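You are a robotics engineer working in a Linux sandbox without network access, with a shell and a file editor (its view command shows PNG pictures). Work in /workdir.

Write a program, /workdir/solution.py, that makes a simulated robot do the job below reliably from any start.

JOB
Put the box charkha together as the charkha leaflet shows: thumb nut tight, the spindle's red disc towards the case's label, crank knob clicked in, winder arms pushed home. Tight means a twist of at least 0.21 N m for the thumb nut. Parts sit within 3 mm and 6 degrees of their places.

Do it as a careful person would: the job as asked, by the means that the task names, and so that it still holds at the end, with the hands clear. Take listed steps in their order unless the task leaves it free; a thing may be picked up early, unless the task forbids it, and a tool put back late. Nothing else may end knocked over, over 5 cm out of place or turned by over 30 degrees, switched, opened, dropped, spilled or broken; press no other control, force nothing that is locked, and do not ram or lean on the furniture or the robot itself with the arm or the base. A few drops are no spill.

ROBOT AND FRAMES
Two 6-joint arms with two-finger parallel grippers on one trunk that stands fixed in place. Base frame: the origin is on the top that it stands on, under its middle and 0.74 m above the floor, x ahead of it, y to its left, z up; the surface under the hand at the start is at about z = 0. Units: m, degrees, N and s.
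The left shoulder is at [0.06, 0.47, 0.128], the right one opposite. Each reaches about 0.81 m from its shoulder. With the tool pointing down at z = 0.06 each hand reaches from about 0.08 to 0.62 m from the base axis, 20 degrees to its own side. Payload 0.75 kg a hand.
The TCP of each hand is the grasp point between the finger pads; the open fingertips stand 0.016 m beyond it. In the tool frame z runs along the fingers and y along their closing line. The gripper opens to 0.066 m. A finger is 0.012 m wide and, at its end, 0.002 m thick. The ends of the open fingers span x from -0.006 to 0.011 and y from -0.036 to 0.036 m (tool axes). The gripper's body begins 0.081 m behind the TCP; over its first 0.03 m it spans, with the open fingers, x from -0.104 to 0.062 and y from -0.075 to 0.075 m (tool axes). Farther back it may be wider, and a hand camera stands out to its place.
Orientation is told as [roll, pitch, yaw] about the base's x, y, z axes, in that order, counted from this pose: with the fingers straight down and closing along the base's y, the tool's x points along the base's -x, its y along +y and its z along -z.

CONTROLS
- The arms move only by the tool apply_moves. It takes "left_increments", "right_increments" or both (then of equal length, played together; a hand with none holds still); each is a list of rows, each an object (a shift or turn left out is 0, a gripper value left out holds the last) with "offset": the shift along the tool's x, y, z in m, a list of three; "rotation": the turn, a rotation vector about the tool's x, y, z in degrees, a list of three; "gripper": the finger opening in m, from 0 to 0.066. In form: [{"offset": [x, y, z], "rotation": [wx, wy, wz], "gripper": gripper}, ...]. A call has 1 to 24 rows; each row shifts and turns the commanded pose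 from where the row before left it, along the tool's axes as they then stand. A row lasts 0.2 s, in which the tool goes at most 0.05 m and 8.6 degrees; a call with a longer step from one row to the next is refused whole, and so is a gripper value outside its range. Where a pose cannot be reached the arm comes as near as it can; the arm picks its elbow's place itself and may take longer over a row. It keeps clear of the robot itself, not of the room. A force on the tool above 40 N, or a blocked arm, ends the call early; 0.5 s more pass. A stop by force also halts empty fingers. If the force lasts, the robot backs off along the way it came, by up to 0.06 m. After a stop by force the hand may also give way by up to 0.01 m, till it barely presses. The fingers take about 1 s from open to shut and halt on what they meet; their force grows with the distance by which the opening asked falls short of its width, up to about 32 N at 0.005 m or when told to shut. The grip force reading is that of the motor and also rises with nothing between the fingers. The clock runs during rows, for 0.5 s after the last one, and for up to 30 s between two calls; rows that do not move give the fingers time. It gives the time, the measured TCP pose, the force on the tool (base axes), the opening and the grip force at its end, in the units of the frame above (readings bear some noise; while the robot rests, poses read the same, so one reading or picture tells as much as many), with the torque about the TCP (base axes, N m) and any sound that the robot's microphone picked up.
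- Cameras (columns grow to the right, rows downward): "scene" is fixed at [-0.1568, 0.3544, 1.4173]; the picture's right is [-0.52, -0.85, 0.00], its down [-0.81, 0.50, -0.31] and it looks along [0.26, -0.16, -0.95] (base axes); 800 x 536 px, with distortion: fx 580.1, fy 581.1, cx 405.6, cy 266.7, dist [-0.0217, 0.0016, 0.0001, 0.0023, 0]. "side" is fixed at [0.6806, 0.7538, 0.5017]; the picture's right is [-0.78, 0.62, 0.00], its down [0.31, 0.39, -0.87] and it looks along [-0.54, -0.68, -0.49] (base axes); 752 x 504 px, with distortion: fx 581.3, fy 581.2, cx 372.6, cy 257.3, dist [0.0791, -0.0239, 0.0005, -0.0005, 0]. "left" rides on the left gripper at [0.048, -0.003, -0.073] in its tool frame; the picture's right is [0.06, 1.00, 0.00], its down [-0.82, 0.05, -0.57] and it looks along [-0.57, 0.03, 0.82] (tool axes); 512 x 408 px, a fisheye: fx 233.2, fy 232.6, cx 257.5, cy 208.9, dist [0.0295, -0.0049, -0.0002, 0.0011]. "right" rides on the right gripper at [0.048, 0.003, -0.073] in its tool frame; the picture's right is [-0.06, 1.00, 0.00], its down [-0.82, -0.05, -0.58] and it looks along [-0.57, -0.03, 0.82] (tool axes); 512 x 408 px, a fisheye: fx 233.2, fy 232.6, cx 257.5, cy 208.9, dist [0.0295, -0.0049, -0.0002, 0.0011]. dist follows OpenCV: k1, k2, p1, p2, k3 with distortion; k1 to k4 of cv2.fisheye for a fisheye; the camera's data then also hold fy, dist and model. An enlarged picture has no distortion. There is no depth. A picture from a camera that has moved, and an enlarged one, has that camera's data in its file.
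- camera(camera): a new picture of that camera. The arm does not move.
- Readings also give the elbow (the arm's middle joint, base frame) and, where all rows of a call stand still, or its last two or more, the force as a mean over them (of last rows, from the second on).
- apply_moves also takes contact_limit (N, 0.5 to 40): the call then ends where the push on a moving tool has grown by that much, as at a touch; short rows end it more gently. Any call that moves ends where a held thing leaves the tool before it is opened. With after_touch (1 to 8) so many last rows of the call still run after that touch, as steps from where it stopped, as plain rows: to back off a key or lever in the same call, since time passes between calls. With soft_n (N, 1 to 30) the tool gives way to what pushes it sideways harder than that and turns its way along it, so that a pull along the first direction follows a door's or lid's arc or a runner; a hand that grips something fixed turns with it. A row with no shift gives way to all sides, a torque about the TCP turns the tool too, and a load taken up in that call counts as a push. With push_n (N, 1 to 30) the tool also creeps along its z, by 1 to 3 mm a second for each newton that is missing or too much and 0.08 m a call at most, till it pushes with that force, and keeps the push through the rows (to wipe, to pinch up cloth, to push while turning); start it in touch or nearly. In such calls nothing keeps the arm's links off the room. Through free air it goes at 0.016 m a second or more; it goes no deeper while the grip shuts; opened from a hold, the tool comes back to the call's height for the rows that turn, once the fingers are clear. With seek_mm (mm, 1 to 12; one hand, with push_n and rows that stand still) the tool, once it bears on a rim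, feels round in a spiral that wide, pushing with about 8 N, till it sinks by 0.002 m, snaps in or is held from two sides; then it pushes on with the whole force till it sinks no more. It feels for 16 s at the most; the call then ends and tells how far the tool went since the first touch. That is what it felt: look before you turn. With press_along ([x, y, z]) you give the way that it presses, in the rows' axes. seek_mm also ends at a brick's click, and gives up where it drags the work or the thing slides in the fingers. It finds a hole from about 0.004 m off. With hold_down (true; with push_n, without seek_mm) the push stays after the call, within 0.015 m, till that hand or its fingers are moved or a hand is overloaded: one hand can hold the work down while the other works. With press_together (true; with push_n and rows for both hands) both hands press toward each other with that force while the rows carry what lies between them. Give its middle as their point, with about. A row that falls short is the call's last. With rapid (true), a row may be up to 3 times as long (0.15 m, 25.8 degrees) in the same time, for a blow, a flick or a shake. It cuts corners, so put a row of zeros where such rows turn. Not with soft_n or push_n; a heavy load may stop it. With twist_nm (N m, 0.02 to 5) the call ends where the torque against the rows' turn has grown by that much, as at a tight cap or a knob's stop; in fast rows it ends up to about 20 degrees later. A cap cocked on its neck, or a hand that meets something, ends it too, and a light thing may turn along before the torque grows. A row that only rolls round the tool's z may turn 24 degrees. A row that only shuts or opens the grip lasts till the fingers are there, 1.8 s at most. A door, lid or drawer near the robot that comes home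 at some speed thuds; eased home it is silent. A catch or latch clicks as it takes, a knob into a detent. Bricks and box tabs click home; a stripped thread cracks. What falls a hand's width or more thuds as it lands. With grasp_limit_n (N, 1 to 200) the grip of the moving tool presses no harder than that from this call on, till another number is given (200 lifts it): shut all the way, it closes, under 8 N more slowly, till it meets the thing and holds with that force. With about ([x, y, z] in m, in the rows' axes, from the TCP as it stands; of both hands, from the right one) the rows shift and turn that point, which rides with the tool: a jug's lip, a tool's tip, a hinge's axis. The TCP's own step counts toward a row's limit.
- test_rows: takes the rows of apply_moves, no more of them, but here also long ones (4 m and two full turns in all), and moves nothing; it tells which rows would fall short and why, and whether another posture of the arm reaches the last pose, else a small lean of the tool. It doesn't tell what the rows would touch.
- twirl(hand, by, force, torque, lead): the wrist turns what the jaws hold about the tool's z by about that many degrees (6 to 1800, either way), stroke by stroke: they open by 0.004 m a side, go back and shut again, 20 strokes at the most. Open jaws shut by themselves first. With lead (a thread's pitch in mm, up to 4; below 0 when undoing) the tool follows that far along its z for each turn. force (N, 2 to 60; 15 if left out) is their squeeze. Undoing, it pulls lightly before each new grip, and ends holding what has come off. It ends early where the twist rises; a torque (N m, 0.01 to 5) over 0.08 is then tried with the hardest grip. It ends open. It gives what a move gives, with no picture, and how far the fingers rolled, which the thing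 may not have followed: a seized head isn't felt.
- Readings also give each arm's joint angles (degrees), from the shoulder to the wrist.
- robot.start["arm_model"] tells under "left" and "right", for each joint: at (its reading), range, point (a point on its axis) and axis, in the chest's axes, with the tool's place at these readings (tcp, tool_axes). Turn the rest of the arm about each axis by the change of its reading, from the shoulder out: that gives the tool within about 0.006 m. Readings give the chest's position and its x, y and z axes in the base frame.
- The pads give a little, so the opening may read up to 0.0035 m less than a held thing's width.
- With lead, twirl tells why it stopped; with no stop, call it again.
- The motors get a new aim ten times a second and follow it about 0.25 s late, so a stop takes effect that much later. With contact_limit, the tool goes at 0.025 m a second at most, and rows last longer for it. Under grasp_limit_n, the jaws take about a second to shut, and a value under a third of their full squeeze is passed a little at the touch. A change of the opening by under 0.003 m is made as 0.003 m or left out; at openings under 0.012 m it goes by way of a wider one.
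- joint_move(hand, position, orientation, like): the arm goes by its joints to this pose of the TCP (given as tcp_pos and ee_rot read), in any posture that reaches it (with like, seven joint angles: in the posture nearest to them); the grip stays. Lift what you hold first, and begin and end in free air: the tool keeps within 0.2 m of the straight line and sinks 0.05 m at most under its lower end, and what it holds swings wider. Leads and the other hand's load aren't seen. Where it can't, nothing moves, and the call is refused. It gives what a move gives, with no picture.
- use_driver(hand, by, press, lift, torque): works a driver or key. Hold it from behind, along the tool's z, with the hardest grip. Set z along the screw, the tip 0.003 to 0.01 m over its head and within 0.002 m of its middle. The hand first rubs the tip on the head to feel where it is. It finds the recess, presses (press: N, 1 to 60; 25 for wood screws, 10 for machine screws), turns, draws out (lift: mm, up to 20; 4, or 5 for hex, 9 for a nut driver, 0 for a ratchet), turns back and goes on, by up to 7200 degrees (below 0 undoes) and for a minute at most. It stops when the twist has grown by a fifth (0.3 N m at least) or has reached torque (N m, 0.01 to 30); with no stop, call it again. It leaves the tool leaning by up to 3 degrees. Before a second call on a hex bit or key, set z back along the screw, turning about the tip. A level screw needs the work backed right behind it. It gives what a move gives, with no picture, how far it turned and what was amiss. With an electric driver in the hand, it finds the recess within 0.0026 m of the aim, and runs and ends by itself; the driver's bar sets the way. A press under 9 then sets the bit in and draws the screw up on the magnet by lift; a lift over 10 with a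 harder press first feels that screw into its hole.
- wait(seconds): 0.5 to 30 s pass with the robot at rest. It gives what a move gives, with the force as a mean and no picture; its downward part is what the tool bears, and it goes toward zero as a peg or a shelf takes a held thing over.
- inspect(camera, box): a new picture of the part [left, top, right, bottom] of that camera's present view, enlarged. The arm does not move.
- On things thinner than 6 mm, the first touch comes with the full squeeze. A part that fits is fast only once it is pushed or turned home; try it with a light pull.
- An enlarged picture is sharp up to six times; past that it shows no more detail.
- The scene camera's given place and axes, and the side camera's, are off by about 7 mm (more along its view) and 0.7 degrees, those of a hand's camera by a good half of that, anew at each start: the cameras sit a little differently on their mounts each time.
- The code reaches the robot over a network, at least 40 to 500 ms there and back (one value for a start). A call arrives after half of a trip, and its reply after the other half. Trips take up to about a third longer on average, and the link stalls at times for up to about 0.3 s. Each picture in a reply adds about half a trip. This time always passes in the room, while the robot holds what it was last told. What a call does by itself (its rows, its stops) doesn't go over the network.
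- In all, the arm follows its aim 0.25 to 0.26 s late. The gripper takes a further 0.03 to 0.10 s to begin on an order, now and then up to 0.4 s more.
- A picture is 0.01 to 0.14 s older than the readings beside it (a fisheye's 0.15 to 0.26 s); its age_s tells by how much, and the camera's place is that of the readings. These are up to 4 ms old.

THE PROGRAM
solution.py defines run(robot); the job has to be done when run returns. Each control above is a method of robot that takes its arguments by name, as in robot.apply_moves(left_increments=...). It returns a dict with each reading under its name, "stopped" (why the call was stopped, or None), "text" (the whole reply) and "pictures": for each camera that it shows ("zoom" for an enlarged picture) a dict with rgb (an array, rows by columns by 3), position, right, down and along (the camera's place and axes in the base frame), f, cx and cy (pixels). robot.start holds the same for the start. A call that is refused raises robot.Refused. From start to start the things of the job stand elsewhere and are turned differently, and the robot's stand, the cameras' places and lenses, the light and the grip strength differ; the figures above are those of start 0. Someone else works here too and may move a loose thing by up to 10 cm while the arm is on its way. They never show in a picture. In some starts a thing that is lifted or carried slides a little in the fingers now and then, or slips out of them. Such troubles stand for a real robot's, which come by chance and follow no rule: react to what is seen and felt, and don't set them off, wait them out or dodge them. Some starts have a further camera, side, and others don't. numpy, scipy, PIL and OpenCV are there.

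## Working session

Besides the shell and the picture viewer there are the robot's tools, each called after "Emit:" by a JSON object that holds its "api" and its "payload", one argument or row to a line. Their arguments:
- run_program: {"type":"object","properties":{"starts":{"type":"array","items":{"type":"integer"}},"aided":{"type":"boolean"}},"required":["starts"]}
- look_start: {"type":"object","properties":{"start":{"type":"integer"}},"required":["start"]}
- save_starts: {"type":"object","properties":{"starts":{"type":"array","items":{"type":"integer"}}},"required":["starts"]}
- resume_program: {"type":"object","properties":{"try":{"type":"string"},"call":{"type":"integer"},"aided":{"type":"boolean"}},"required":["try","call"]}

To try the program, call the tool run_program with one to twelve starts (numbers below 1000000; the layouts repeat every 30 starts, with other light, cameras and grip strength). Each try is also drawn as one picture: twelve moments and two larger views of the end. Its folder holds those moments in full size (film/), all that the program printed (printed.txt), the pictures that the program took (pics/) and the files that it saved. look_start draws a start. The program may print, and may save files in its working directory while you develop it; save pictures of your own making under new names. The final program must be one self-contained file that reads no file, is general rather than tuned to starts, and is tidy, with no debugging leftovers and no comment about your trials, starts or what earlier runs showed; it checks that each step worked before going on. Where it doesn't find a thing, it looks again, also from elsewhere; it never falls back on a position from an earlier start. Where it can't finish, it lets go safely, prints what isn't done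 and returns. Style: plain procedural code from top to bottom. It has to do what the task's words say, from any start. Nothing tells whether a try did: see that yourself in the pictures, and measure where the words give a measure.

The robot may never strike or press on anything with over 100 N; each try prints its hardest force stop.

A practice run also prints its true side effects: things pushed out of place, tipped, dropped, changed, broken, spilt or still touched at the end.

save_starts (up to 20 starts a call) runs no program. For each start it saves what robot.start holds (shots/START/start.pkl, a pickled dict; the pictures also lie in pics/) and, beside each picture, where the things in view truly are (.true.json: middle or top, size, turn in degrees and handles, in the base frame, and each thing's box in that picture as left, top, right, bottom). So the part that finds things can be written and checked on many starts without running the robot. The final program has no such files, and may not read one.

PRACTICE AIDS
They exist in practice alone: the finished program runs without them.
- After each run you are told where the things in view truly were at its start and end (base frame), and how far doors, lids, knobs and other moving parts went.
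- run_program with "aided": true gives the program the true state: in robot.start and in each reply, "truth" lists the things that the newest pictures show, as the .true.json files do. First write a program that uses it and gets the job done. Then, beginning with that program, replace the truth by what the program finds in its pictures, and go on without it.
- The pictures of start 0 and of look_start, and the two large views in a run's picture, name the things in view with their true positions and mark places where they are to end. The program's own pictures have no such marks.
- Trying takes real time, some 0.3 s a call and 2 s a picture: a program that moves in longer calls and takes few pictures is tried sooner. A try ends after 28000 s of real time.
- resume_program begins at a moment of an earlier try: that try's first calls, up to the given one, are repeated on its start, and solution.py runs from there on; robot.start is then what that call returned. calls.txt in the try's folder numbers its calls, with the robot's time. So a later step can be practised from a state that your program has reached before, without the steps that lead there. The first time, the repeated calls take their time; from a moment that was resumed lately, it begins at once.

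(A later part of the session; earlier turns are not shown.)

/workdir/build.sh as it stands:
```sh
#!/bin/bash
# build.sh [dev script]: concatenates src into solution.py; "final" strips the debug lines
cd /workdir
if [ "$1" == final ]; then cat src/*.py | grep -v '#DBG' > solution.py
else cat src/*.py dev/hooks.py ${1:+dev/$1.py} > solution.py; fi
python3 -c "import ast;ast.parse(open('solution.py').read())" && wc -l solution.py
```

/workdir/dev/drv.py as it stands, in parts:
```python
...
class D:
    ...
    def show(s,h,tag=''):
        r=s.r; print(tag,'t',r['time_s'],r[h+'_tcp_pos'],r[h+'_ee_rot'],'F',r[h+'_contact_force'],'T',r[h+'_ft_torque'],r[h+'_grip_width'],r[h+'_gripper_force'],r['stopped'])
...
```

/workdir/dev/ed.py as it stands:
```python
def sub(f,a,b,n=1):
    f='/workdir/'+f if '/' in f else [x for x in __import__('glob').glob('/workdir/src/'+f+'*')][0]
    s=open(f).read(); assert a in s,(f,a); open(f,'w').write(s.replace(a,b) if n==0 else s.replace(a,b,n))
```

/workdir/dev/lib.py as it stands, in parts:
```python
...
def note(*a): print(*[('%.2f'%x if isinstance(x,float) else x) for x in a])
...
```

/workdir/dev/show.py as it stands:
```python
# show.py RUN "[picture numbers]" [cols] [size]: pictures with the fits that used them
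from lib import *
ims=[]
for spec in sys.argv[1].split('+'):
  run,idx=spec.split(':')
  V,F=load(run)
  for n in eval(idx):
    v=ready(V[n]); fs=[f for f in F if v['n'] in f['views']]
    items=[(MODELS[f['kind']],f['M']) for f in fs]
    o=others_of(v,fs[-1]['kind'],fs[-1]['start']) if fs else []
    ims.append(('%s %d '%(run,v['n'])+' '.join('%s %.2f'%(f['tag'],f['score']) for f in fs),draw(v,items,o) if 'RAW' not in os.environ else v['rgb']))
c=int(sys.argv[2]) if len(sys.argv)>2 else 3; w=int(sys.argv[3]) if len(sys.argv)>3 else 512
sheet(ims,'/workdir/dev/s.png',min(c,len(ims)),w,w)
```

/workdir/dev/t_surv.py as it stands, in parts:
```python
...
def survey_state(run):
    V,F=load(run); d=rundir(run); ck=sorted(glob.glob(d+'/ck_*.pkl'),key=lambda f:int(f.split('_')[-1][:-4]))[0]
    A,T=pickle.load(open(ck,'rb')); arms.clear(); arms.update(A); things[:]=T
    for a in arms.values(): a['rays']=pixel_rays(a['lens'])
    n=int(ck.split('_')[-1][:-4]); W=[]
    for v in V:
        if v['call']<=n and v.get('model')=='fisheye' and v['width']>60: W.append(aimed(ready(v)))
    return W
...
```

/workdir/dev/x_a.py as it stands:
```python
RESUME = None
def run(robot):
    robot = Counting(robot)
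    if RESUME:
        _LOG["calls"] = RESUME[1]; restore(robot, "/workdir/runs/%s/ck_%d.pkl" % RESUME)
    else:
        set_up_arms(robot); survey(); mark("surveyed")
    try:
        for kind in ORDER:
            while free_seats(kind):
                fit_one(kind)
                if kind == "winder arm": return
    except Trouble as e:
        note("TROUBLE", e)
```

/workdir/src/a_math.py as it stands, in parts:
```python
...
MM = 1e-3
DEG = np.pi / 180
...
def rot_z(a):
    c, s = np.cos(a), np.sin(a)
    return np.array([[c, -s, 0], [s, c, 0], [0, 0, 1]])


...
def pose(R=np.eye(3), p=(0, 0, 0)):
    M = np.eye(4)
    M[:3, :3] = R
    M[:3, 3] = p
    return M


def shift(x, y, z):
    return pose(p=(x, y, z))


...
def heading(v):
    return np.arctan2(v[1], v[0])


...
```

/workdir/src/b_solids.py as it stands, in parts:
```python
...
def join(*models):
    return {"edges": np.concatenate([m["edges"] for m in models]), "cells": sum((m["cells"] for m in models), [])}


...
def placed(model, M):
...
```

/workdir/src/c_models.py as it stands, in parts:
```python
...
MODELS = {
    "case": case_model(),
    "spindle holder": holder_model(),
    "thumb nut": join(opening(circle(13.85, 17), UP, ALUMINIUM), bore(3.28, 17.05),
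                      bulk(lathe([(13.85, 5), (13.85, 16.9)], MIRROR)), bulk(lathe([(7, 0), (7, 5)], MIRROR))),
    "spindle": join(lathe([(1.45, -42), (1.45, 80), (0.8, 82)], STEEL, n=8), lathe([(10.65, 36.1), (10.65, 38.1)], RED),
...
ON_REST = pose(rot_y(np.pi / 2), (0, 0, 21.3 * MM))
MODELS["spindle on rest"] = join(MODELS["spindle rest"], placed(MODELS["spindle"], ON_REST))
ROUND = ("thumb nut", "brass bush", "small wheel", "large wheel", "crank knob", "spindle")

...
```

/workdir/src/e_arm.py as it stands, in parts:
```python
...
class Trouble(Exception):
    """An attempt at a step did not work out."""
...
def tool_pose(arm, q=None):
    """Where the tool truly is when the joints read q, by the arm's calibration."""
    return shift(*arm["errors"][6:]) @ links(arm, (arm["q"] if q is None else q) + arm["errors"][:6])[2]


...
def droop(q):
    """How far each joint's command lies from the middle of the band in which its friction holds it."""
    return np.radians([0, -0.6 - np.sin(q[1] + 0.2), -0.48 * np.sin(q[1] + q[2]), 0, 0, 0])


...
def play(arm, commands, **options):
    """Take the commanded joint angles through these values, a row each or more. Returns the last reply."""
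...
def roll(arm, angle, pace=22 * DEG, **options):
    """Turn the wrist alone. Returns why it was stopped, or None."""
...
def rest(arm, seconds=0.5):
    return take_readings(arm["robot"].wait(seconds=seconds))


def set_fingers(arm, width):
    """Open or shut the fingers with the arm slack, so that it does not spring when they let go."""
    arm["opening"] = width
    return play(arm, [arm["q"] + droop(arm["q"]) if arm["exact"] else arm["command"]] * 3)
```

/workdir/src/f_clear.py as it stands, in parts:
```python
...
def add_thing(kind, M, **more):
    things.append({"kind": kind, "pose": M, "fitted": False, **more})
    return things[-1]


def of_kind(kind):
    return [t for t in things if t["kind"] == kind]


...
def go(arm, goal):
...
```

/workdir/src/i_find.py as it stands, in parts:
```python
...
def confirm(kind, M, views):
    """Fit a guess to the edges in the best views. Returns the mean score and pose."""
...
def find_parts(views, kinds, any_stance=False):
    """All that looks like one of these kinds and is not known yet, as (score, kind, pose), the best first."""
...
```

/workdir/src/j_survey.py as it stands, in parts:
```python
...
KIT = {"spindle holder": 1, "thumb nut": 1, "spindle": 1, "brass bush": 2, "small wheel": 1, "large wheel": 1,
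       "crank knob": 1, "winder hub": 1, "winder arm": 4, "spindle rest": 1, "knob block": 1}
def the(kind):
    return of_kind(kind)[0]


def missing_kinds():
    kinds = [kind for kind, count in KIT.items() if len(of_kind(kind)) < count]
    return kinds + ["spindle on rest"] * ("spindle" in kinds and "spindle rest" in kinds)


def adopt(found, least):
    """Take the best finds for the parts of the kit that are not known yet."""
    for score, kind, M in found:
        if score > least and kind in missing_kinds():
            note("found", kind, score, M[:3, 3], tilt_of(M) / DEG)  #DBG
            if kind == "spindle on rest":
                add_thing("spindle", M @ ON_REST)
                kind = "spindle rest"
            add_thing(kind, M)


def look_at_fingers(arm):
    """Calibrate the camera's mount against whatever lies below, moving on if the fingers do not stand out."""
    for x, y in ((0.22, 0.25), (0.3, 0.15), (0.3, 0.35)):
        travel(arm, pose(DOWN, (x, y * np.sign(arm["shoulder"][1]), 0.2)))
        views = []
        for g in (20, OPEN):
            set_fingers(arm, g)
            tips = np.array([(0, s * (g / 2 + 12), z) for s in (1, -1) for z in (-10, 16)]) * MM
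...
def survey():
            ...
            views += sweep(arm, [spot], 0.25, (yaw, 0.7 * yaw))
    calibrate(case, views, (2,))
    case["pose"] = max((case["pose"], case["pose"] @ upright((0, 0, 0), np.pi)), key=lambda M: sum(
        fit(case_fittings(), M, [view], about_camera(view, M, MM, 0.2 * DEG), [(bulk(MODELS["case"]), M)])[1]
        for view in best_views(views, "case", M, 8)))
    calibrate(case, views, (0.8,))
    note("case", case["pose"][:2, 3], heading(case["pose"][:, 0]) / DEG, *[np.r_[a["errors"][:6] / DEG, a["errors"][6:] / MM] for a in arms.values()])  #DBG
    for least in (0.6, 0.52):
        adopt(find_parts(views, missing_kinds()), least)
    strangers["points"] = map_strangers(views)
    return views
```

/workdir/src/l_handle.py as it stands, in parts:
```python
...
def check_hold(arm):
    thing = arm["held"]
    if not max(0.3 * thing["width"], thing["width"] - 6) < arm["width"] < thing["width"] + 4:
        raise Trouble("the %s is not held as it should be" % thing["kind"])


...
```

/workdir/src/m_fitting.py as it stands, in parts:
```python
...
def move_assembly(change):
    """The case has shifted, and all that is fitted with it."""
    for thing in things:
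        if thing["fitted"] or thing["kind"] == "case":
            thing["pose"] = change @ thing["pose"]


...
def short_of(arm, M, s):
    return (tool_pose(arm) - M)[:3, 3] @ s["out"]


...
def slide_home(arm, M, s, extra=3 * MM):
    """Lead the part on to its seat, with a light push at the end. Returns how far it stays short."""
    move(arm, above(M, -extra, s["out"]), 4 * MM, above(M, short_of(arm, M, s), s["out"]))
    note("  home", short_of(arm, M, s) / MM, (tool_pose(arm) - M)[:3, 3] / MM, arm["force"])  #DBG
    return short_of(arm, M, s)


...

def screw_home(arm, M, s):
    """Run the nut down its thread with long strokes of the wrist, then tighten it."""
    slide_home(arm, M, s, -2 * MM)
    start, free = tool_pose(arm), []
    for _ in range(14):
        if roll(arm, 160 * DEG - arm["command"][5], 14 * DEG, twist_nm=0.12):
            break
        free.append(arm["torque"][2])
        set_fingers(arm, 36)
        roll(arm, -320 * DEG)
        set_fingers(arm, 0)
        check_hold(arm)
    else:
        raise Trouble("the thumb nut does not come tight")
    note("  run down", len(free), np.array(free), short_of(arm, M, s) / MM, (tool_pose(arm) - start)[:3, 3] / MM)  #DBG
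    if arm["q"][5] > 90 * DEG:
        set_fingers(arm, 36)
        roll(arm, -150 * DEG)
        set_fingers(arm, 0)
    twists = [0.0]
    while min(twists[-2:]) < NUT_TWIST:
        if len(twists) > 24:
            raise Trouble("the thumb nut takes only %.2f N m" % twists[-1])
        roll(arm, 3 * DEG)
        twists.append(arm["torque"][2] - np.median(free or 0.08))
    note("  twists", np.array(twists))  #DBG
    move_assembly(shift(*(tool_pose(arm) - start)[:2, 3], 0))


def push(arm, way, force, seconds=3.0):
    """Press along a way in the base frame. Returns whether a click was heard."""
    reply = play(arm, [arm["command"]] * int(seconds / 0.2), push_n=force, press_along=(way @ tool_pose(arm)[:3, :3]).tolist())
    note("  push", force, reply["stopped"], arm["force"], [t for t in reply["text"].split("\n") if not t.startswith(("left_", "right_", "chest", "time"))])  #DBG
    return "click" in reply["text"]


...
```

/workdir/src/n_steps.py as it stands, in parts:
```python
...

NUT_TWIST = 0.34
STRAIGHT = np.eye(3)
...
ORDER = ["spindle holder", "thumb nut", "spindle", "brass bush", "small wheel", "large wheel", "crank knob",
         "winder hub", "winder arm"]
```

View /workdir/dev/s.png

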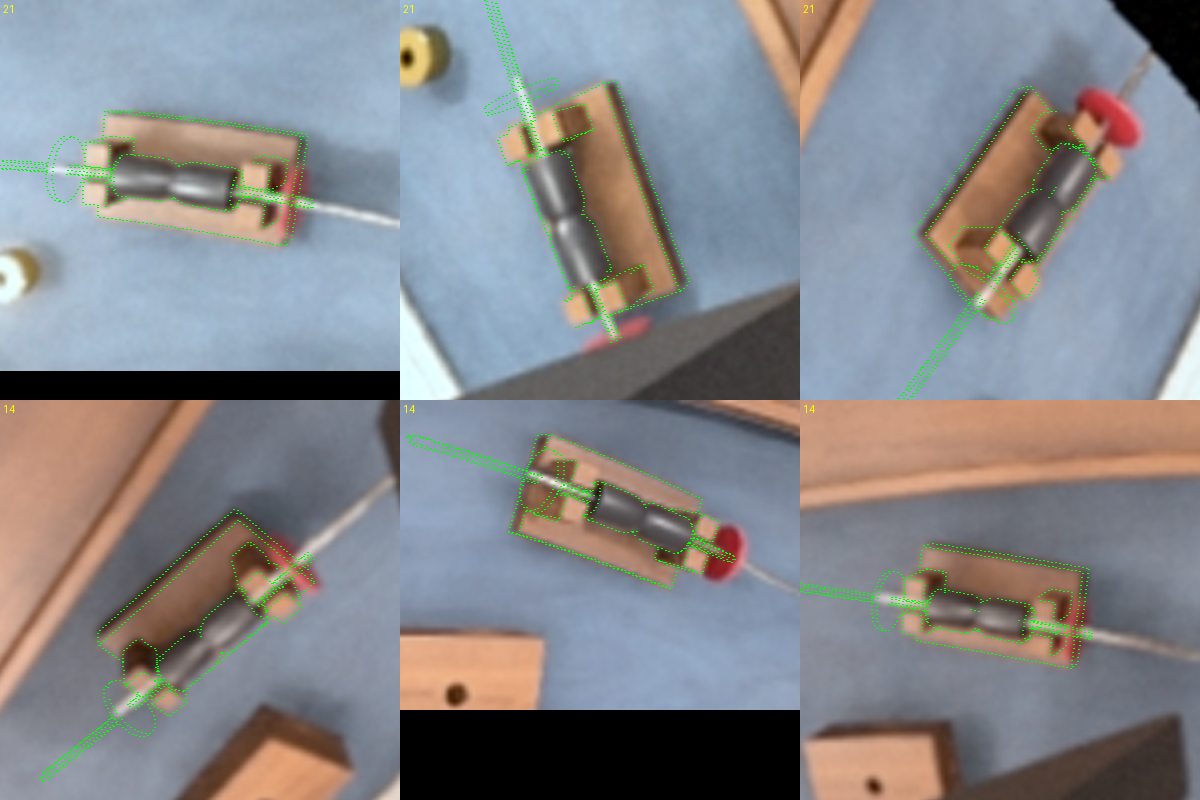

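```bash
cd /workdir/dev; python3 - <<'EOF'
from ed import sub
sub('c_','''MODELS["spindle on rest"] = join(MODELS["spindle rest"], placed(MODELS["spindle"], ON_REST))
''','')
sub('j_','''    kinds = [kind for kind, count in KIT.items() if len(of_kind(kind)) < count]
    return kinds + ["spindle on rest"] * ("spindle" in kinds and "spindle rest" in kinds)
''','''    return [kind for kind, count in KIT.items() if len(of_kind(kind)) < count]
''')
sub('j_','''            if kind == "spindle on rest":
                add_thing("spindle", M @ ON_REST)
                kind = "spindle rest"
            add_thing(kind, M)
''','''            add_thing(kind, M)


def recognise(views, least, any_stance=False):
    """Add the missing parts that these views show. The spindle may lie on its rest either way round."""
    adopt(find_parts(views, missing_kinds(), any_stance), least)
    for M in [rest["pose"] for rest in of_kind("spindle rest") if not of_kind("spindle")]:
        score, M = max((confirm("spindle", M @ pose(rot_z(a)) @ ON_REST, views) for a in (0, np.pi)), key=lambda f: f[0])
        adopt([(score, "spindle", M)], 0.45)
''')
sub('j_','''        adopt(find_parts(views, missing_kinds()), least)
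    strangers''','''        recognise(views, least)
    strangers''')
sub('e_','''def set_fingers(arm, width):
    """Open or shut the fingers with the arm slack, so that it does not spring when they let go."""
    arm["opening"] = width
    return play(arm, [arm["q"] + droop(arm["q"]) if arm["exact"] else arm["command"]] * 3)
''','''def set_fingers(arm, width, slack=True):
    """Open or shut the fingers; with the arm slack, it does not spring when they let go."""
    arm["opening"] = width
    return play(arm, [arm["q"] + droop(arm["q"]) if slack and arm["exact"] else arm["command"]] * 2)
''')
s=open('/workdir/src/m_fitting.py').read()
i=s.index('def screw_home'); j=s.index('def push(')
s=s[:i]+'''def grip_anew(arm, back):
    set_fingers(arm, 36, slack=False)
    roll(arm, -back)
    set_fingers(arm, 0, slack=False)
    check_hold(arm)


def screw_home(arm, M, s):
    """Run the nut down its thread with long strokes of the wrist, then tighten it."""
    slide_home(arm, M, s, -1.5 * MM)
    start, command, free = tool_pose(arm), arm["command"], []
    while not roll(arm, 160 * DEG - arm["command"][5], 14 * DEG, twist_nm=0.12):
        free.append(arm["torque"][2])
        if len(free) > 13:
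            raise Trouble("the thumb nut does not come tight")
        grip_anew(arm, 320 * DEG)
    note("  run down", len(free), np.array(free), short_of(arm, M, s) / MM, (tool_pose(arm) - start)[:3, 3] / MM)  #DBG
    if arm["q"][5] > 70 * DEG:
        grip_anew(arm, 150 * DEG)
    twists, reached = [0.0], 0.0
    while reached < NUT_AIM and len(twists) < 22:
        roll(arm, 3 * DEG)
        twists.append(arm["torque"][2] - np.median([*free, 0.08]))
        reached = max(reached, np.mean(twists[-2:]))
    note("  twists", np.array(twists), short_of(arm, M, s) / MM)  #DBG
    move_assembly(shift(*(tool_pose(arm) - start)[:2, 3], 0))
    if reached < NUT_LEAST:
        raise Trouble("the thumb nut takes only %.2f N m" % reached)


'''+s[j:]
open('/workdir/src/m_fitting.py','w').write(s)
sub('m_','start, command, free = tool_pose(arm), arm["command"], []','start, free = tool_pose(arm), []')
sub('n_','NUT_TWIST = 0.34','NUT_AIM, NUT_LEAST = 0.35, 0.25')
sub('dev/x_a.py','''        for kind in ORDER:''','''        import os
        for kind in (ORDER[:3] if int(os.getcwd().split("start")[1]) in (14, 19) else ORDER[3:]):''')
EOF
python3 - <<'EOF'
from t_surv import *
for s in (28,21,14):
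    W=survey_state(f'019_start{s}'); recognise(W,.6); print(heading(the('spindle')['pose'][:,2])/DEG)
EOF
cd ..; ./build.sh x_a
```

```text
found spindle 0.79 [0.43 0.05 0.02] 90.00
82.63378961741398
found spindle 0.76 [0.45 0.13 0.02] 90.00
80.01424643136546
found spindle 0.67 [0.42 0.02 0.02] 90.00
78.45466033952358
1939 solution.py
```

Emit:
{"api": "run_program", "payload": {
  "starts": [28,21,14,19]
}}

```text
start 28: the program ran to its end; ended at 167 s after 100 calls; force stops 0; side effects: bc bush is still touched; picture: runs/020_start28/film.png
truly, at the start (base frame, m): brass bush middle [0.503, 0.185, 0.006], turned 113.0 degrees; brass bush middle [0.351, -0.228, 0.006], turned -39.0 degrees; large wheel middle [0.235, -0.269, 0.016], turned -67.0 degrees; small wheel middle [0.495, -0.327, 0.02], turned -177.0 degrees; spindle holder middle [0.46, 0.27, 0.023], turned -136.0 degrees; spindle middle [0.427, 0.068, 0.021], turned 173.0 degrees; winder hub middle [0.346, 0.346, 0.021], turned -98.0 degrees; winder arm middle [0.197, 0.329, 0.02], turned 77.0 degrees; winder arm middle [0.437, 0.395, 0.02], turned -17.0 degrees; winder arm middle [0.501, 0.099, 0.02], turned -56.0 degrees; winder arm middle [0.178, 0.187, 0.02], turned -113.0 degrees; crank knob middle [0.477, -0.141, 0.009], turned -111.0 degrees; thumb nut middle [0.453, -0.237, 0.009], turned 80.0 degrees; charkha case middle [0.3, 0.03, 0.043], turned -90.0 degrees; knob block middle [0.476, -0.097, 0.01], turned -103.0 degrees; spindle rest middle [0.425, 0.048, 0.013], turned -97.0 degrees
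truly, at the end (base frame, m): brass bush middle [0.3, 0.052, 0.023], turned 143.0 degrees; brass bush middle [0.301, -0.066, 0.107], turned -23.0 degrees; large wheel middle [0.235, -0.269, 0.016], turned -67.0 degrees; small wheel middle [0.495, -0.327, 0.02], turned -177.0 degrees; spindle holder middle [0.46, 0.27, 0.023], turned -136.0 degrees; spindle middle [0.427, 0.068, 0.021], turned 173.0 degrees; winder hub middle [0.346, 0.346, 0.021], turned -98.0 degrees; winder arm middle [0.197, 0.329, 0.02], turned 77.0 degrees; winder arm middle [0.437, 0.395, 0.02], turned -17.0 degrees; winder arm middle [0.501, 0.099, 0.02], turned -56.0 degrees; winder arm middle [0.178, 0.187, 0.02], turned -113.0 degrees; crank knob middle [0.477, -0.141, 0.009], turned -111.0 degrees; thumb nut middle [0.453, -0.237, 0.009], turned 80.0 degrees; charkha case middle [0.3, 0.03, 0.043], turned -90.0 degrees; spindle rest middle [0.425, 0.048, 0.013], turned -97.0 degrees; knob block middle [0.476, -0.097, 0.01], turned -103.0 degrees

start 21: the program ran to its end; ended at 154 s after 103 calls; force stops 0; side effects: bc bush is still touched; picture: runs/020_start21/film.png
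truly, at the start (base frame, m): brass bush middle [0.493, 0.015, 0.006], turned 41.0 degrees; brass bush middle [0.487, 0.065, 0.006], turned 120.0 degrees; large wheel middle [0.249, -0.222, 0.016], turned 169.0 degrees; small wheel middle [0.498, -0.268, 0.02], turned 69.0 degrees; spindle holder middle [0.438, 0.286, 0.023], turned 176.0 degrees; spindle middle [0.458, 0.156, 0.021], turned 171.0 degrees; winder hub middle [0.403, 0.456, 0.021], turned -176.0 degrees; winder arm middle [0.346, 0.361, 0.02], turned -84.0 degrees; winder arm middle [0.164, 0.292, 0.02], turned 179.0 degrees; winder arm middle [0.575, 0.407, 0.02], turned -66.0 degrees; winder arm middle [0.208, 0.411, 0.02], turned 90.0 degrees; crank knob middle [0.441, -0.043, 0.009], turned 112.0 degrees; thumb nut middle [0.429, -0.112, 0.009], turned -156.0 degrees; knob block middle [0.49, -0.045, 0.01], turned -90.0 degrees; charkha case middle [0.3, 0.08, 0.043], turned -90.0 degrees; spindle rest middle [0.455, 0.136, 0.013], turned -99.0 degrees
truly, at the end (base frame, m): brass bush middle [0.3, 0.102, 0.023], turned 25.0 degrees; brass bush middle [0.296, -0.024, 0.104], turned 105.0 degrees; large wheel middle [0.249, -0.222, 0.016], turned 169.0 degrees; small wheel middle [0.498, -0.268, 0.02], turned 69.0 degrees; spindle holder middle [0.438, 0.286, 0.023], turned 176.0 degrees; spindle middle [0.458, 0.156, 0.021], turned 171.0 degrees; winder hub middle [0.403, 0.456, 0.021], turned -176.0 degrees; winder arm middle [0.346, 0.361, 0.02], turned -84.0 degrees; winder arm middle [0.164, 0.292, 0.02], turned 179.0 degrees; winder arm middle [0.575, 0.407, 0.02], turned -66.0 degrees; winder arm middle [0.208, 0.411, 0.02], turned 90.0 degrees; crank knob middle [0.441, -0.043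, 0.009], turned 112.0 degrees; thumb nut middle [0.429, -0.112, 0.009], turned -156.0 degrees; charkha case middle [0.3, 0.08, 0.043], turned -90.0 degrees; knob block middle [0.49, -0.045, 0.01], turned -90.0 degrees; spindle rest middle [0.455, 0.136, 0.013], turned -99.0 degrees

start 14: the program ran to its end; ended at 302 s after 171 calls; force stops 0; side effects: bc nut is still touched; picture: runs/020_start14/film.png
truly, at the start (base frame, m): brass bush middle [0.158, 0.079, 0.006], turned 163.0 degrees; brass bush middle [0.243, -0.192, 0.006], turned -85.0 degrees; large wheel middle [0.108, -0.241, 0.016], turned -138.0 degrees; small wheel middle [0.451, -0.205, 0.02], turned -8.0 degrees; spindle holder middle [0.469, 0.229, 0.023], turned 97.0 degrees; spindle middle [0.429, 0.033, 0.021], turned 168.0 degrees; winder hub middle [0.497, 0.374, 0.021], turned -169.0 degrees; winder arm middle [0.234, 0.354, 0.02], turned -140.0 degrees; winder arm middle [0.345, 0.478, 0.02], turned -178.0 degrees; winder arm middle [0.303, 0.347, 0.02], turned 101.0 degrees; winder arm middle [0.381, 0.357, 0.02], turned -151.0 degrees; crank knob middle [0.191, -0.078, 0.009], turned 8.0 degrees; thumb nut middle [0.167, 0.003, 0.009], turned 130.0 degrees; spindle rest middle [0.425, 0.013, 0.013], turned -102.0 degrees; charkha case middle [0.3, 0.08, 0.043], turned -90.0 degrees; knob block middle [0.49, -0.045, 0.01], turned -90.0 degrees
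truly, at the end (base frame, m): brass bush middle [0.158, 0.079, 0.006], turned 163.0 degrees; brass bush middle [0.243, -0.192, 0.006], turned -85.0 degrees; large wheel middle [0.108, -0.241, 0.016], turned -138.0 degrees; small wheel middle [0.451, -0.205, 0.02], turned -8.0 degrees; spindle holder middle [0.298, 0.21, 0.04], turned -89.0 degrees; spindle middle [0.429, 0.033, 0.021], turned 168.0 degrees; winder hub middle [0.497, 0.374, 0.021], turned -169.0 degrees; winder arm middle [0.234, 0.354, 0.02], turned -140.0 degrees; winder arm middle [0.345, 0.478, 0.02], turned -178.0 degrees; winder arm middle [0.303, 0.347, 0.02], turned 101.0 degrees; winder arm middle [0.381, 0.357, 0.02], turned -151.0 degrees; crank knob middle [0.191, -0.078, 0.009], turned 8.0 degrees; thumb nut middle [0.298, 0.188, 0.039], turned -153.0 degrees; charkha case middle [0.299, 0.08, 0.043], turned -90.0 degrees; spindle rest middle [0.425, 0.013, 0.013], turned -102.0 degrees; dobby lag middle [0.335, -0.484, 0.009], turned 0.0 degrees

start 19: the program ran to its end; ended at 392 s after 215 calls; force stops 0; side effects: none; picture: runs/020_start19/film.png
truly, at the start (base frame, m): brass bush middle [0.156, 0.067, 0.006], turned 5.0 degrees; brass bush middle [0.557, -0.274, 0.006], turned -142.0 degrees; large wheel middle [0.227, -0.232, 0.016], turned 164.0 degrees; small wheel middle [0.44, -0.216, 0.02], turned -86.0 degrees; spindle holder middle [0.455, 0.231, 0.023], turned -64.0 degrees; spindle middle [0.462, 0.094, 0.021], turned -163.0 degrees; winder hub middle [0.472, 0.37, 0.021], turned 146.0 degrees; winder arm middle [0.203, 0.4, 0.02], turned 25.0 degrees; winder arm middle [0.299, 0.362, 0.02], turned -107.0 degrees; winder arm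 middle [0.123, 0.224, 0.02], turned -138.0 degrees; winder arm middle [0.357, 0.349, 0.02], turned 89.0 degrees; crank knob middle [0.401, -0.125, 0.009], turned -155.0 degrees; thumb nut middle [0.451, -0.113, 0.009], turned -146.0 degrees; knob block middle [0.49, -0.045, 0.01], turned -90.0 degrees; charkha case middle [0.3, 0.08, 0.043], turned -90.0 degrees; spindle rest middle [0.469, 0.075, 0.013], turned -73.0 degrees
truly, at the end (base frame, m): brass bush middle [0.156, 0.067, 0.006], turned 5.0 degrees; brass bush middle [0.557, -0.274, 0.006], turned -142.0 degrees; large wheel middle [0.227, -0.232, 0.016], turned 164.0 degrees; small wheel middle [0.44, -0.216, 0.02], turned -86.0 degrees; spindle holder middle [0.304, 0.207, 0.04], turned -91.0 degrees; spindle middle [0.285, 0.233, 0.052], turned -90.0 degrees; winder hub middle [0.472, 0.37, 0.021], turned 146.0 degrees; winder arm middle [0.203, 0.4, 0.02], turned 25.0 degrees; winder arm middle [0.299, 0.362, 0.02], turned -107.0 degrees; winder arm middle [0.123, 0.224, 0.02], turned -138.0 degrees; winder arm middle [0.357, 0.349, 0.02], turned 89.0 degrees; crank knob middle [0.401, -0.125, 0.009], turned -155.0 degrees; thumb nut middle [0.304, 0.185, 0.037], turned -139.0 degrees; charkha case middle [0.302, 0.077, 0.043], turned -91.0 degrees; spindle rest middle [0.467, 0.074, 0.013], turned -72.0 degrees; dobby lag middle [0.335, -0.428, 0.009], turned 0.0 degrees
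```

```bash
cd /workdir; for d in runs/020*; do echo $d; grep -E "TROUBLE|SEATED|slip on|home|push|twists|run down|hole|cut" $d/log.txt | cut -c1-220; done
```

```text
runs/020_start14
[p34 290s c81]   slip on 6.25 [ 0.11  0.26 20.05] [ 0.4 -1.2  1.1]
[p34 294s c82]   home 0.25 [0.96 0.18 0.25] [-2.6  1.  11.5]
[p36 305s c87] SEATED spindle holder 0.55 [0.15 0.72 0.08] [-0.1   0.18  0.12]
[p47 454s c129]   slip on 7.19 [-0.07  0.25  7.11] [0.9 0.7 0. ]
[p47 457s c130]   home 5.21 [-0.18  0.33  5.21] [-1.4  2.2 12.7]
[p47 571s c147]   run down 4 [0.05 0.04 0.04 0.06] -2.81 [-1.98  0.93 -8.02]
[p47 635s c171]   twists [ 0.    0.07 -0.01  0.01  0.01 -0.01 -0.01  0.03  0.02  0.02  0.02  0.04  0.03  0.    0.04 -0.02  0.    0.02  0.    0.06 -0.05  0.  ] -2.50
[p47 635s c171] TROUBLE the thumb nut takes only 0.03 N m
runs/020_start19
[p34 287s c81]   slip on 7.33 [-0.13 -0.46 18.98] [ 0.1 -0.6  0.9]
[p34 291s c82]   home 0.33 [-0.08  0.01  0.33] [-2.2  1.8 12.9]
[p36 302s c87] SEATED spindle holder 0.56 [ 0.09 -0.08  0.1 ] [0.09 0.13 0.09]
[p47 472s c131]   slip on 7.86 [0.05 0.31 6.44] [ 0.  -1.2  0.9]
[p47 477s c132]   home 4.84 [-0.04  0.1   4.84] [-1.4  0.5 12.2]
[p47 650s c161]   run down 7 [0.05 0.07 0.04 0.07 0.08 0.06 0.04] -3.34 [-3.27  1.26 -8.17]
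[p47 700s c182]   twists [ 0.    0.17  0.21  0.24  0.32  0.33  0.35  0.18  0.34  0.32  0.07  0.1   0.2   0.28  0.34  0.08  0.07  0.22 -0.06  0.08 -0.01  0.22] -3.71
[p49 713s c188] SEATED thumb nut 0.58 [ 0.41 -0.21  1.02] [ 0.13  0.18 -0.01]
[p57 780s c209]   slip on 7.90 [0.07 0.15 9.1 ] [ 0.1 -0.2  1.4]
[p57 784s c210]   home -0.11 [ 0.7  -0.02 -0.1 ] [-0.5  1.1 10.5]
[p59 794s c215] SEATED spindle 0.75 [-0.07  0.03 -0.62] [-0.25  0.31 -0.06]
runs/020_start21
[p36 279s c84]   slip on 6.46 [-0.57  0.36 63.14] [ 0.3 -0.5  0.7]
[p36 287s c85]   home -0.04 [ 0.14 -0.1  -0.03] [-1.2  3.3  9.9]
[p38 296s c90] SEATED brass bush 0.27 [0. 0. 0.] [ 0. -0.  0.]
[p42 338s c103] TROUBLE the brass bush is not seen clearly in the fingers
runs/020_start28
[p35 287s c80]   slip on 6.57 [-0.39  0.07 63.03] [-0.5  0.5  0.7]
[p35 296s c81]   home 2.60 [ 0.29 -0.69  2.6 ] [-0.9  2.  10.1]
[p37 308s c86] SEATED brass bush 0.46 [ 0.33 -0.57  0.32] [-0.11 -0.04  0.01]
[p41 356s c100] TROUBLE the brass bush is not seen clearly in the fingers
```

```bash
cd /workdir; for s in 21 28; do grep -E "look|grip|case|part" runs/020_start$s/log.txt | tail -n +2 | cut -c1-120; done; cd dev; python3 show.py "020_start21:[28,29,31,37,39,41]+020_start28:[28,29,31,36,38,40]" 4 400
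```

```text
[p29 228s c63]   look brass bush 0.90 [ 1.73 -0.45 -0.03] [-0.09 -0.11 -0.63]
[p30 246s c71]   grip brass bush 0.74 [ 0.22 -0.05  0.26] [ 0.12 -0.98 -0.11] w 16.70
[p32 258s c75]   grip brass bush 0.34 [ 0.27 -0.   -0.53] [-0.1   0.24  0.17] w 16.70
[p33 260s c76]   case 0.65 [-0.24  0.25  0.32] [-0.43 -0.3   0.02]
[p35 273s c82]   grip brass bush 0.31 [ 0.16  0.   -0.21] [-0.03  0.04  0.04] w 16.70
[p36 275s c83]   case 0.62 [ 0.05 -0.01 -0.21] [ 0.03  0.01 -0.03]
[p37 294s c89]   case 0.70 [-0.4   0.19 -0.41] [ 0.31 -0.07  0.01]
[p38 296s c90]   part brass bush 0.27 [ 0.08 -0.3   0.8 ] [ 0.02 -0.13  0.02]
[p39 313s c93]   look brass bush 0.72 [ 0.7  -0.96  0.52] [-0.16 -0.1  -0.87]
[p40 327s c99]   grip brass bush 0.62 [0.19 0.35 0.16] [-0.08 -1.28  0.02] w 17.00
[p42 338s c103]   grip brass bush 0.16 [-3.09 -0.6  -0.96] [ 0.   -0.68  0.03] w 17.00
[p29 237s c63]   look brass bush 0.94 [ 0.65 -0.05 -0.58] [-0.06  0.02 -1.02]
[p30 254s c69]   grip brass bush 0.72 [ 0.83  0.2  -0.31] [-0.19 -0.49 -0.  ] w 16.00
[p32 265s c73]   grip brass bush 0.51 [-0.62 -0.21  0.67] [-0.6   4.66  0.03] w 16.00
[p33 268s c74]   case 0.76 [ 0.31  0.21 -0.02] [-0.09  0.06 -0.04]
[p35 280s c79]   grip brass bush 0.54 [ 0.06 -0.07 -0.09] [-0.06  0.11  0.04] w 16.00
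[p35 280s c79]   case 0.81 [ 0.19 -0.11  0.02] [ 0.04 -0.05 -0.03]
[p36 306s c85]   case 0.80 [-0.38  0.35 -0.24] [ 0.08 -0.15 -0.03]
[p37 308s c86]   part brass bush 0.46 [ 0.56 -0.33  0.32] [-0.08 -0.09  0.01]
[p38 328s c90]   look brass bush 0.84 [ 0.43  0.95 -0.95] [ 0.06 -0.04 -0.72]
[p39 344s c96]   grip brass bush 0.63 [-0.15  0.73  0.6 ] [ 0.08 -0.28 -0.  ] w 16.70
[p41 356s c100]   grip brass bush 0.28 [-5.1  -0.18 -1.81] [ 0.    1.82 -0.04] w 16.70
```

View /workdir/dev/s.png

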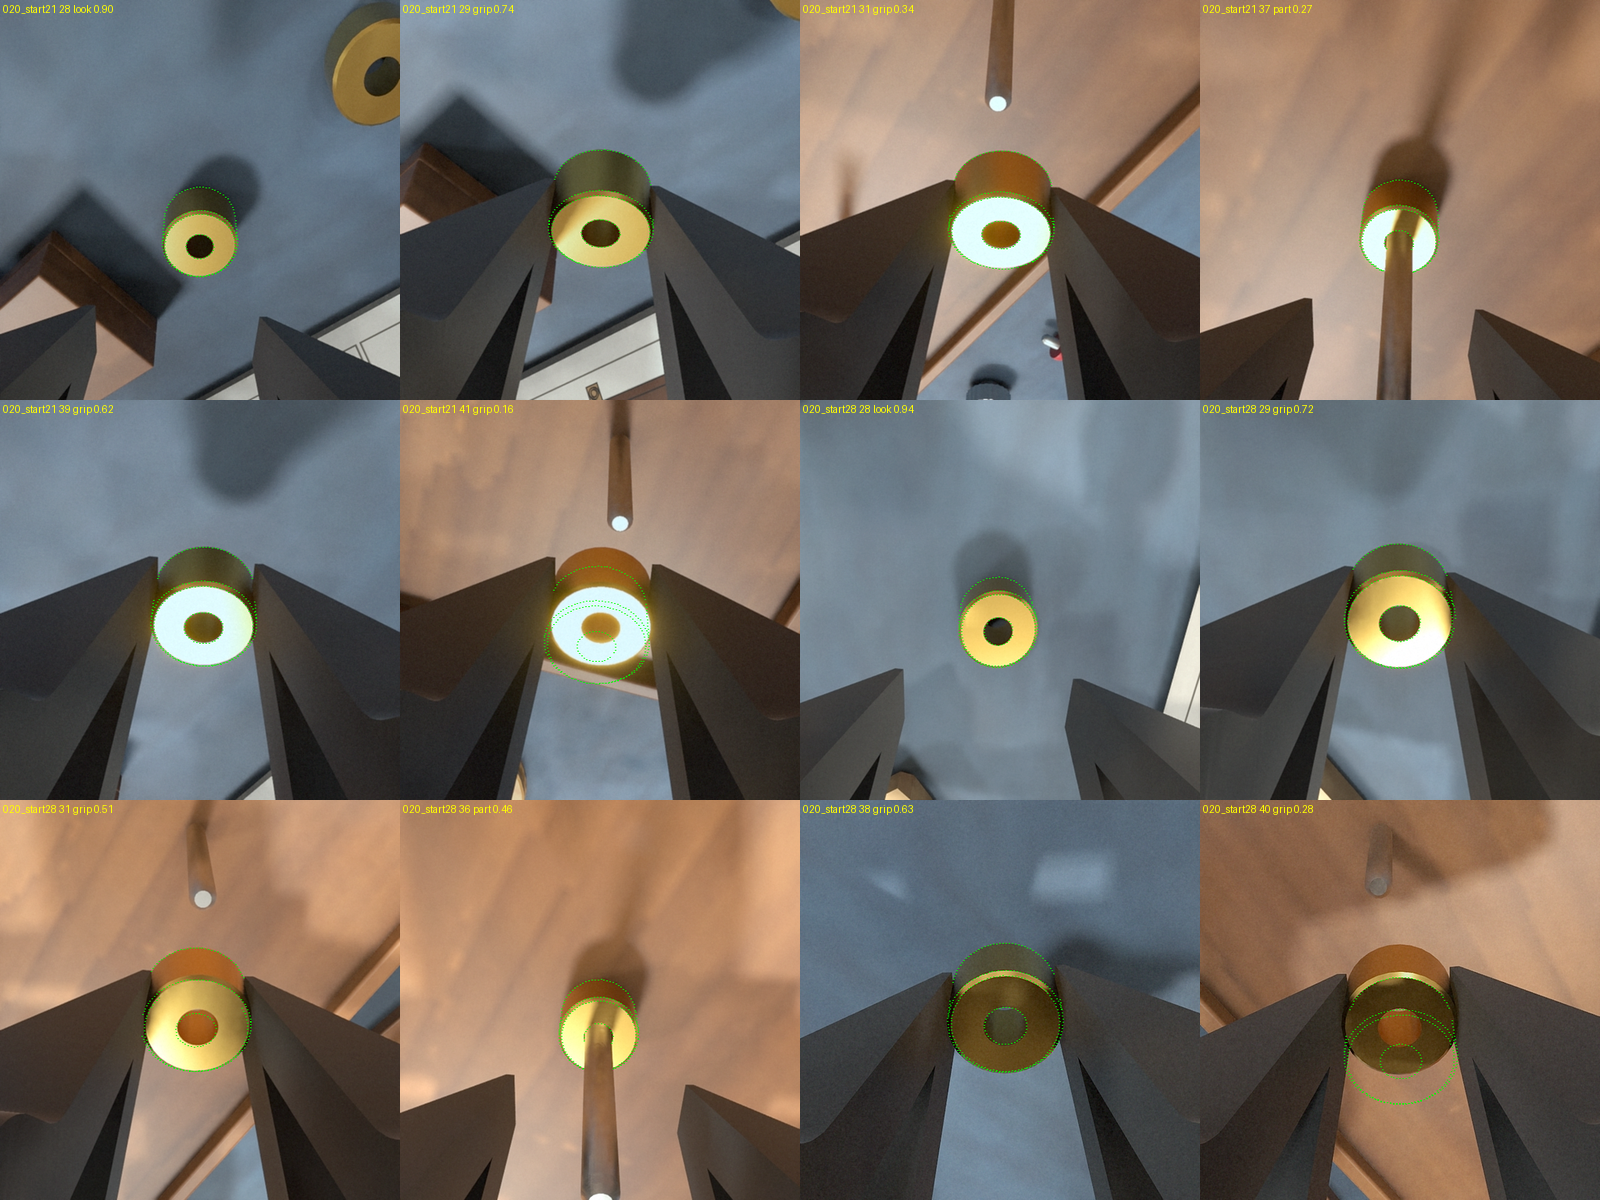

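```bash
cd /workdir && ls && wc -l src/*.py dev/*.py && cat build.sh && cat dev/hooks.py dev/x_a.py
```

```text
build.sh
dev
pics
runs
shots
solution.py
src
start0
   100 src/a_math.py
    90 src/b_solids.py
   126 src/c_models.py
   208 src/d_fit.py
   208 src/e_arm.py
   117 src/f_clear.py
    60 src/g_look.py
    60 src/h_calib.py
   207 src/i_find.py
    97 src/j_survey.py
   185 src/k_plan.py
   141 src/l_handle.py
   214 src/m_fitting.py
    70 src/n_steps.py
    89 dev/bundle.py
    68 dev/core.py
    37 dev/d_case.py
    13 dev/d_case2.py
    23 dev/d_fing.py
     9 dev/d_fing2.py
    36 dev/d_parts.py
     6 dev/dimlib.py
    65 dev/dims.py
    55 dev/drv.py
     7 dev/e1.py
     3 dev/ed.py
    12 dev/em.py
    30 dev/em2.py
    25 dev/em3.py
    12 dev/fr1.py
    11 dev/fr2.py
    13 dev/fr3.py
    24 dev/fr4.py
    41 dev/hooks.py
    46 dev/kin.py
     7 dev/lay.py
    73 dev/lib.py
    16 dev/sheet.py
    13 dev/show.py
    20 dev/t.py
    12 dev/t2.py
    17 dev/t_cal.py
    34 dev/t_col.py
     8 dev/t_d1.py
    30 dev/t_find.py
    36 dev/t_plan.py
     9 dev/t_s.py
    20 dev/t_surv.py
    13 dev/t_w.py
    17 dev/t_w2.py
    20 dev/t_w3.py
    22 dev/tri.py
     8 dev/truth.py
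     9 dev/v1.py
     4 dev/v2.py
   104 dev/vis.py
    15 dev/x_a.py
    22 dev/x_dims.py
    29 dev/x_probe.py
    23 dev/x_survey.py
  3089 total
#!/bin/bash
# build.sh [dev script]: concatenates src into solution.py; "final" strips the debug lines
cd /workdir
if [ "$1" == final ]; then cat src/*.py | grep -v '#DBG' > solution.py
else cat src/*.py dev/hooks.py ${1:+dev/$1.py} > solution.py; fi
python3 -c "import ast;ast.parse(open('solution.py').read())" && wc -l solution.py


# ---- development hooks
import pickle as _pk, time as _tm
_LOG = {"n": 0, "t0": _tm.time(), "views": [], "calls": 0}
def note(*a):
    with np.printoptions(precision=2, suppress=True, linewidth=200):
        t = " ".join(("%.2f" % x if isinstance(x, float) else str(x)) for x in a)
    open("log.txt", "a").write("[p%d %.0fs c%d] %s\n" % (_LOG["n"], _tm.time() - _LOG["t0"], _LOG["calls"], t))
def keep(view):
    view["n"] = _LOG["n"]; _LOG["n"] += 1
    arm = arms[view["arm"]]
    rec = {k: v for k, v in view.items() if k != "rgb"} | dict(errors=arm["errors"].copy(), mount=arm["mount"].copy(), shoulder=arm["shoulder"],
        things=[(t["kind"], t["pose"].copy(), t["fitted"]) for t in things if not in_hand(t) and t["kind"] in MODELS], call=_LOG["calls"],
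        held=arm["held"] and (arm["held"]["kind"], arm["held"]["grip"].copy()))
    _pk.dump(rec, open("views.pks", "ab"))
def record(tag, kind, start, M, score, views, spread):
    _pk.dump(dict(tag=tag, kind=kind, start=start, M=M, score=score, views=[v["n"] for v in views], spread=spread), open("fits.pks", "ab"))
def mark(name):
    _pk.dump(({n: {k: v for k, v in a.items() if k not in ("robot", "rays")} for n, a in arms.items()}, things), open("ck_%d.pkl" % _LOG["calls"], "wb"))
    note("MARK", name, "cpu %.0f" % _tm.process_time())
def restore(robot, path):
    A, T = _pk.load(open(path, "rb"))
    arms.clear(); arms.update(A); things[:] = T
    for a in arms.values():
        a["robot"] = robot; a["rays"] = pixel_rays(a["lens"])
    take_readings(robot.wait(seconds=0.5))
class Counting:
    def __init__(s, r): s._r = r; s.start = r.start; s.Refused = r.Refused
    def __getattr__(s, n):
        f = getattr(s._r, n)
        def g(**k):
            _LOG["calls"] += 1
            try: r = f(**k)
            except Exception as e:
                open("replies.txt", "a").write("## %d %s REFUSED %s\n" % (_LOG["calls"], n, e)); raise
            if n not in ("camera", "inspect"):
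                open("replies.txt", "a").write("## %d %s %s\n%s\n" % (_LOG["calls"], n, {a: (len(b) if "incre" in a else b) for a, b in k.items()}, r["text"]))
            _LOG["last"] = r
            return r
        return g
RESUME = None
def run(robot):
    robot = Counting(robot)
    if RESUME:
        _LOG["calls"] = RESUME[1]; restore(robot, "/workdir/runs/%s/ck_%d.pkl" % RESUME)
    else:
        set_up_arms(robot); survey(); mark("surveyed")
    try:
        import os
        for kind in (ORDER[:3] if int(os.getcwd().split("start")[1]) in (14, 19) else ORDER[3:]):
            while free_seats(kind):
                fit_one(kind)
                if kind == "winder arm": return
    except Trouble as e:
        note("TROUBLE", e)
```

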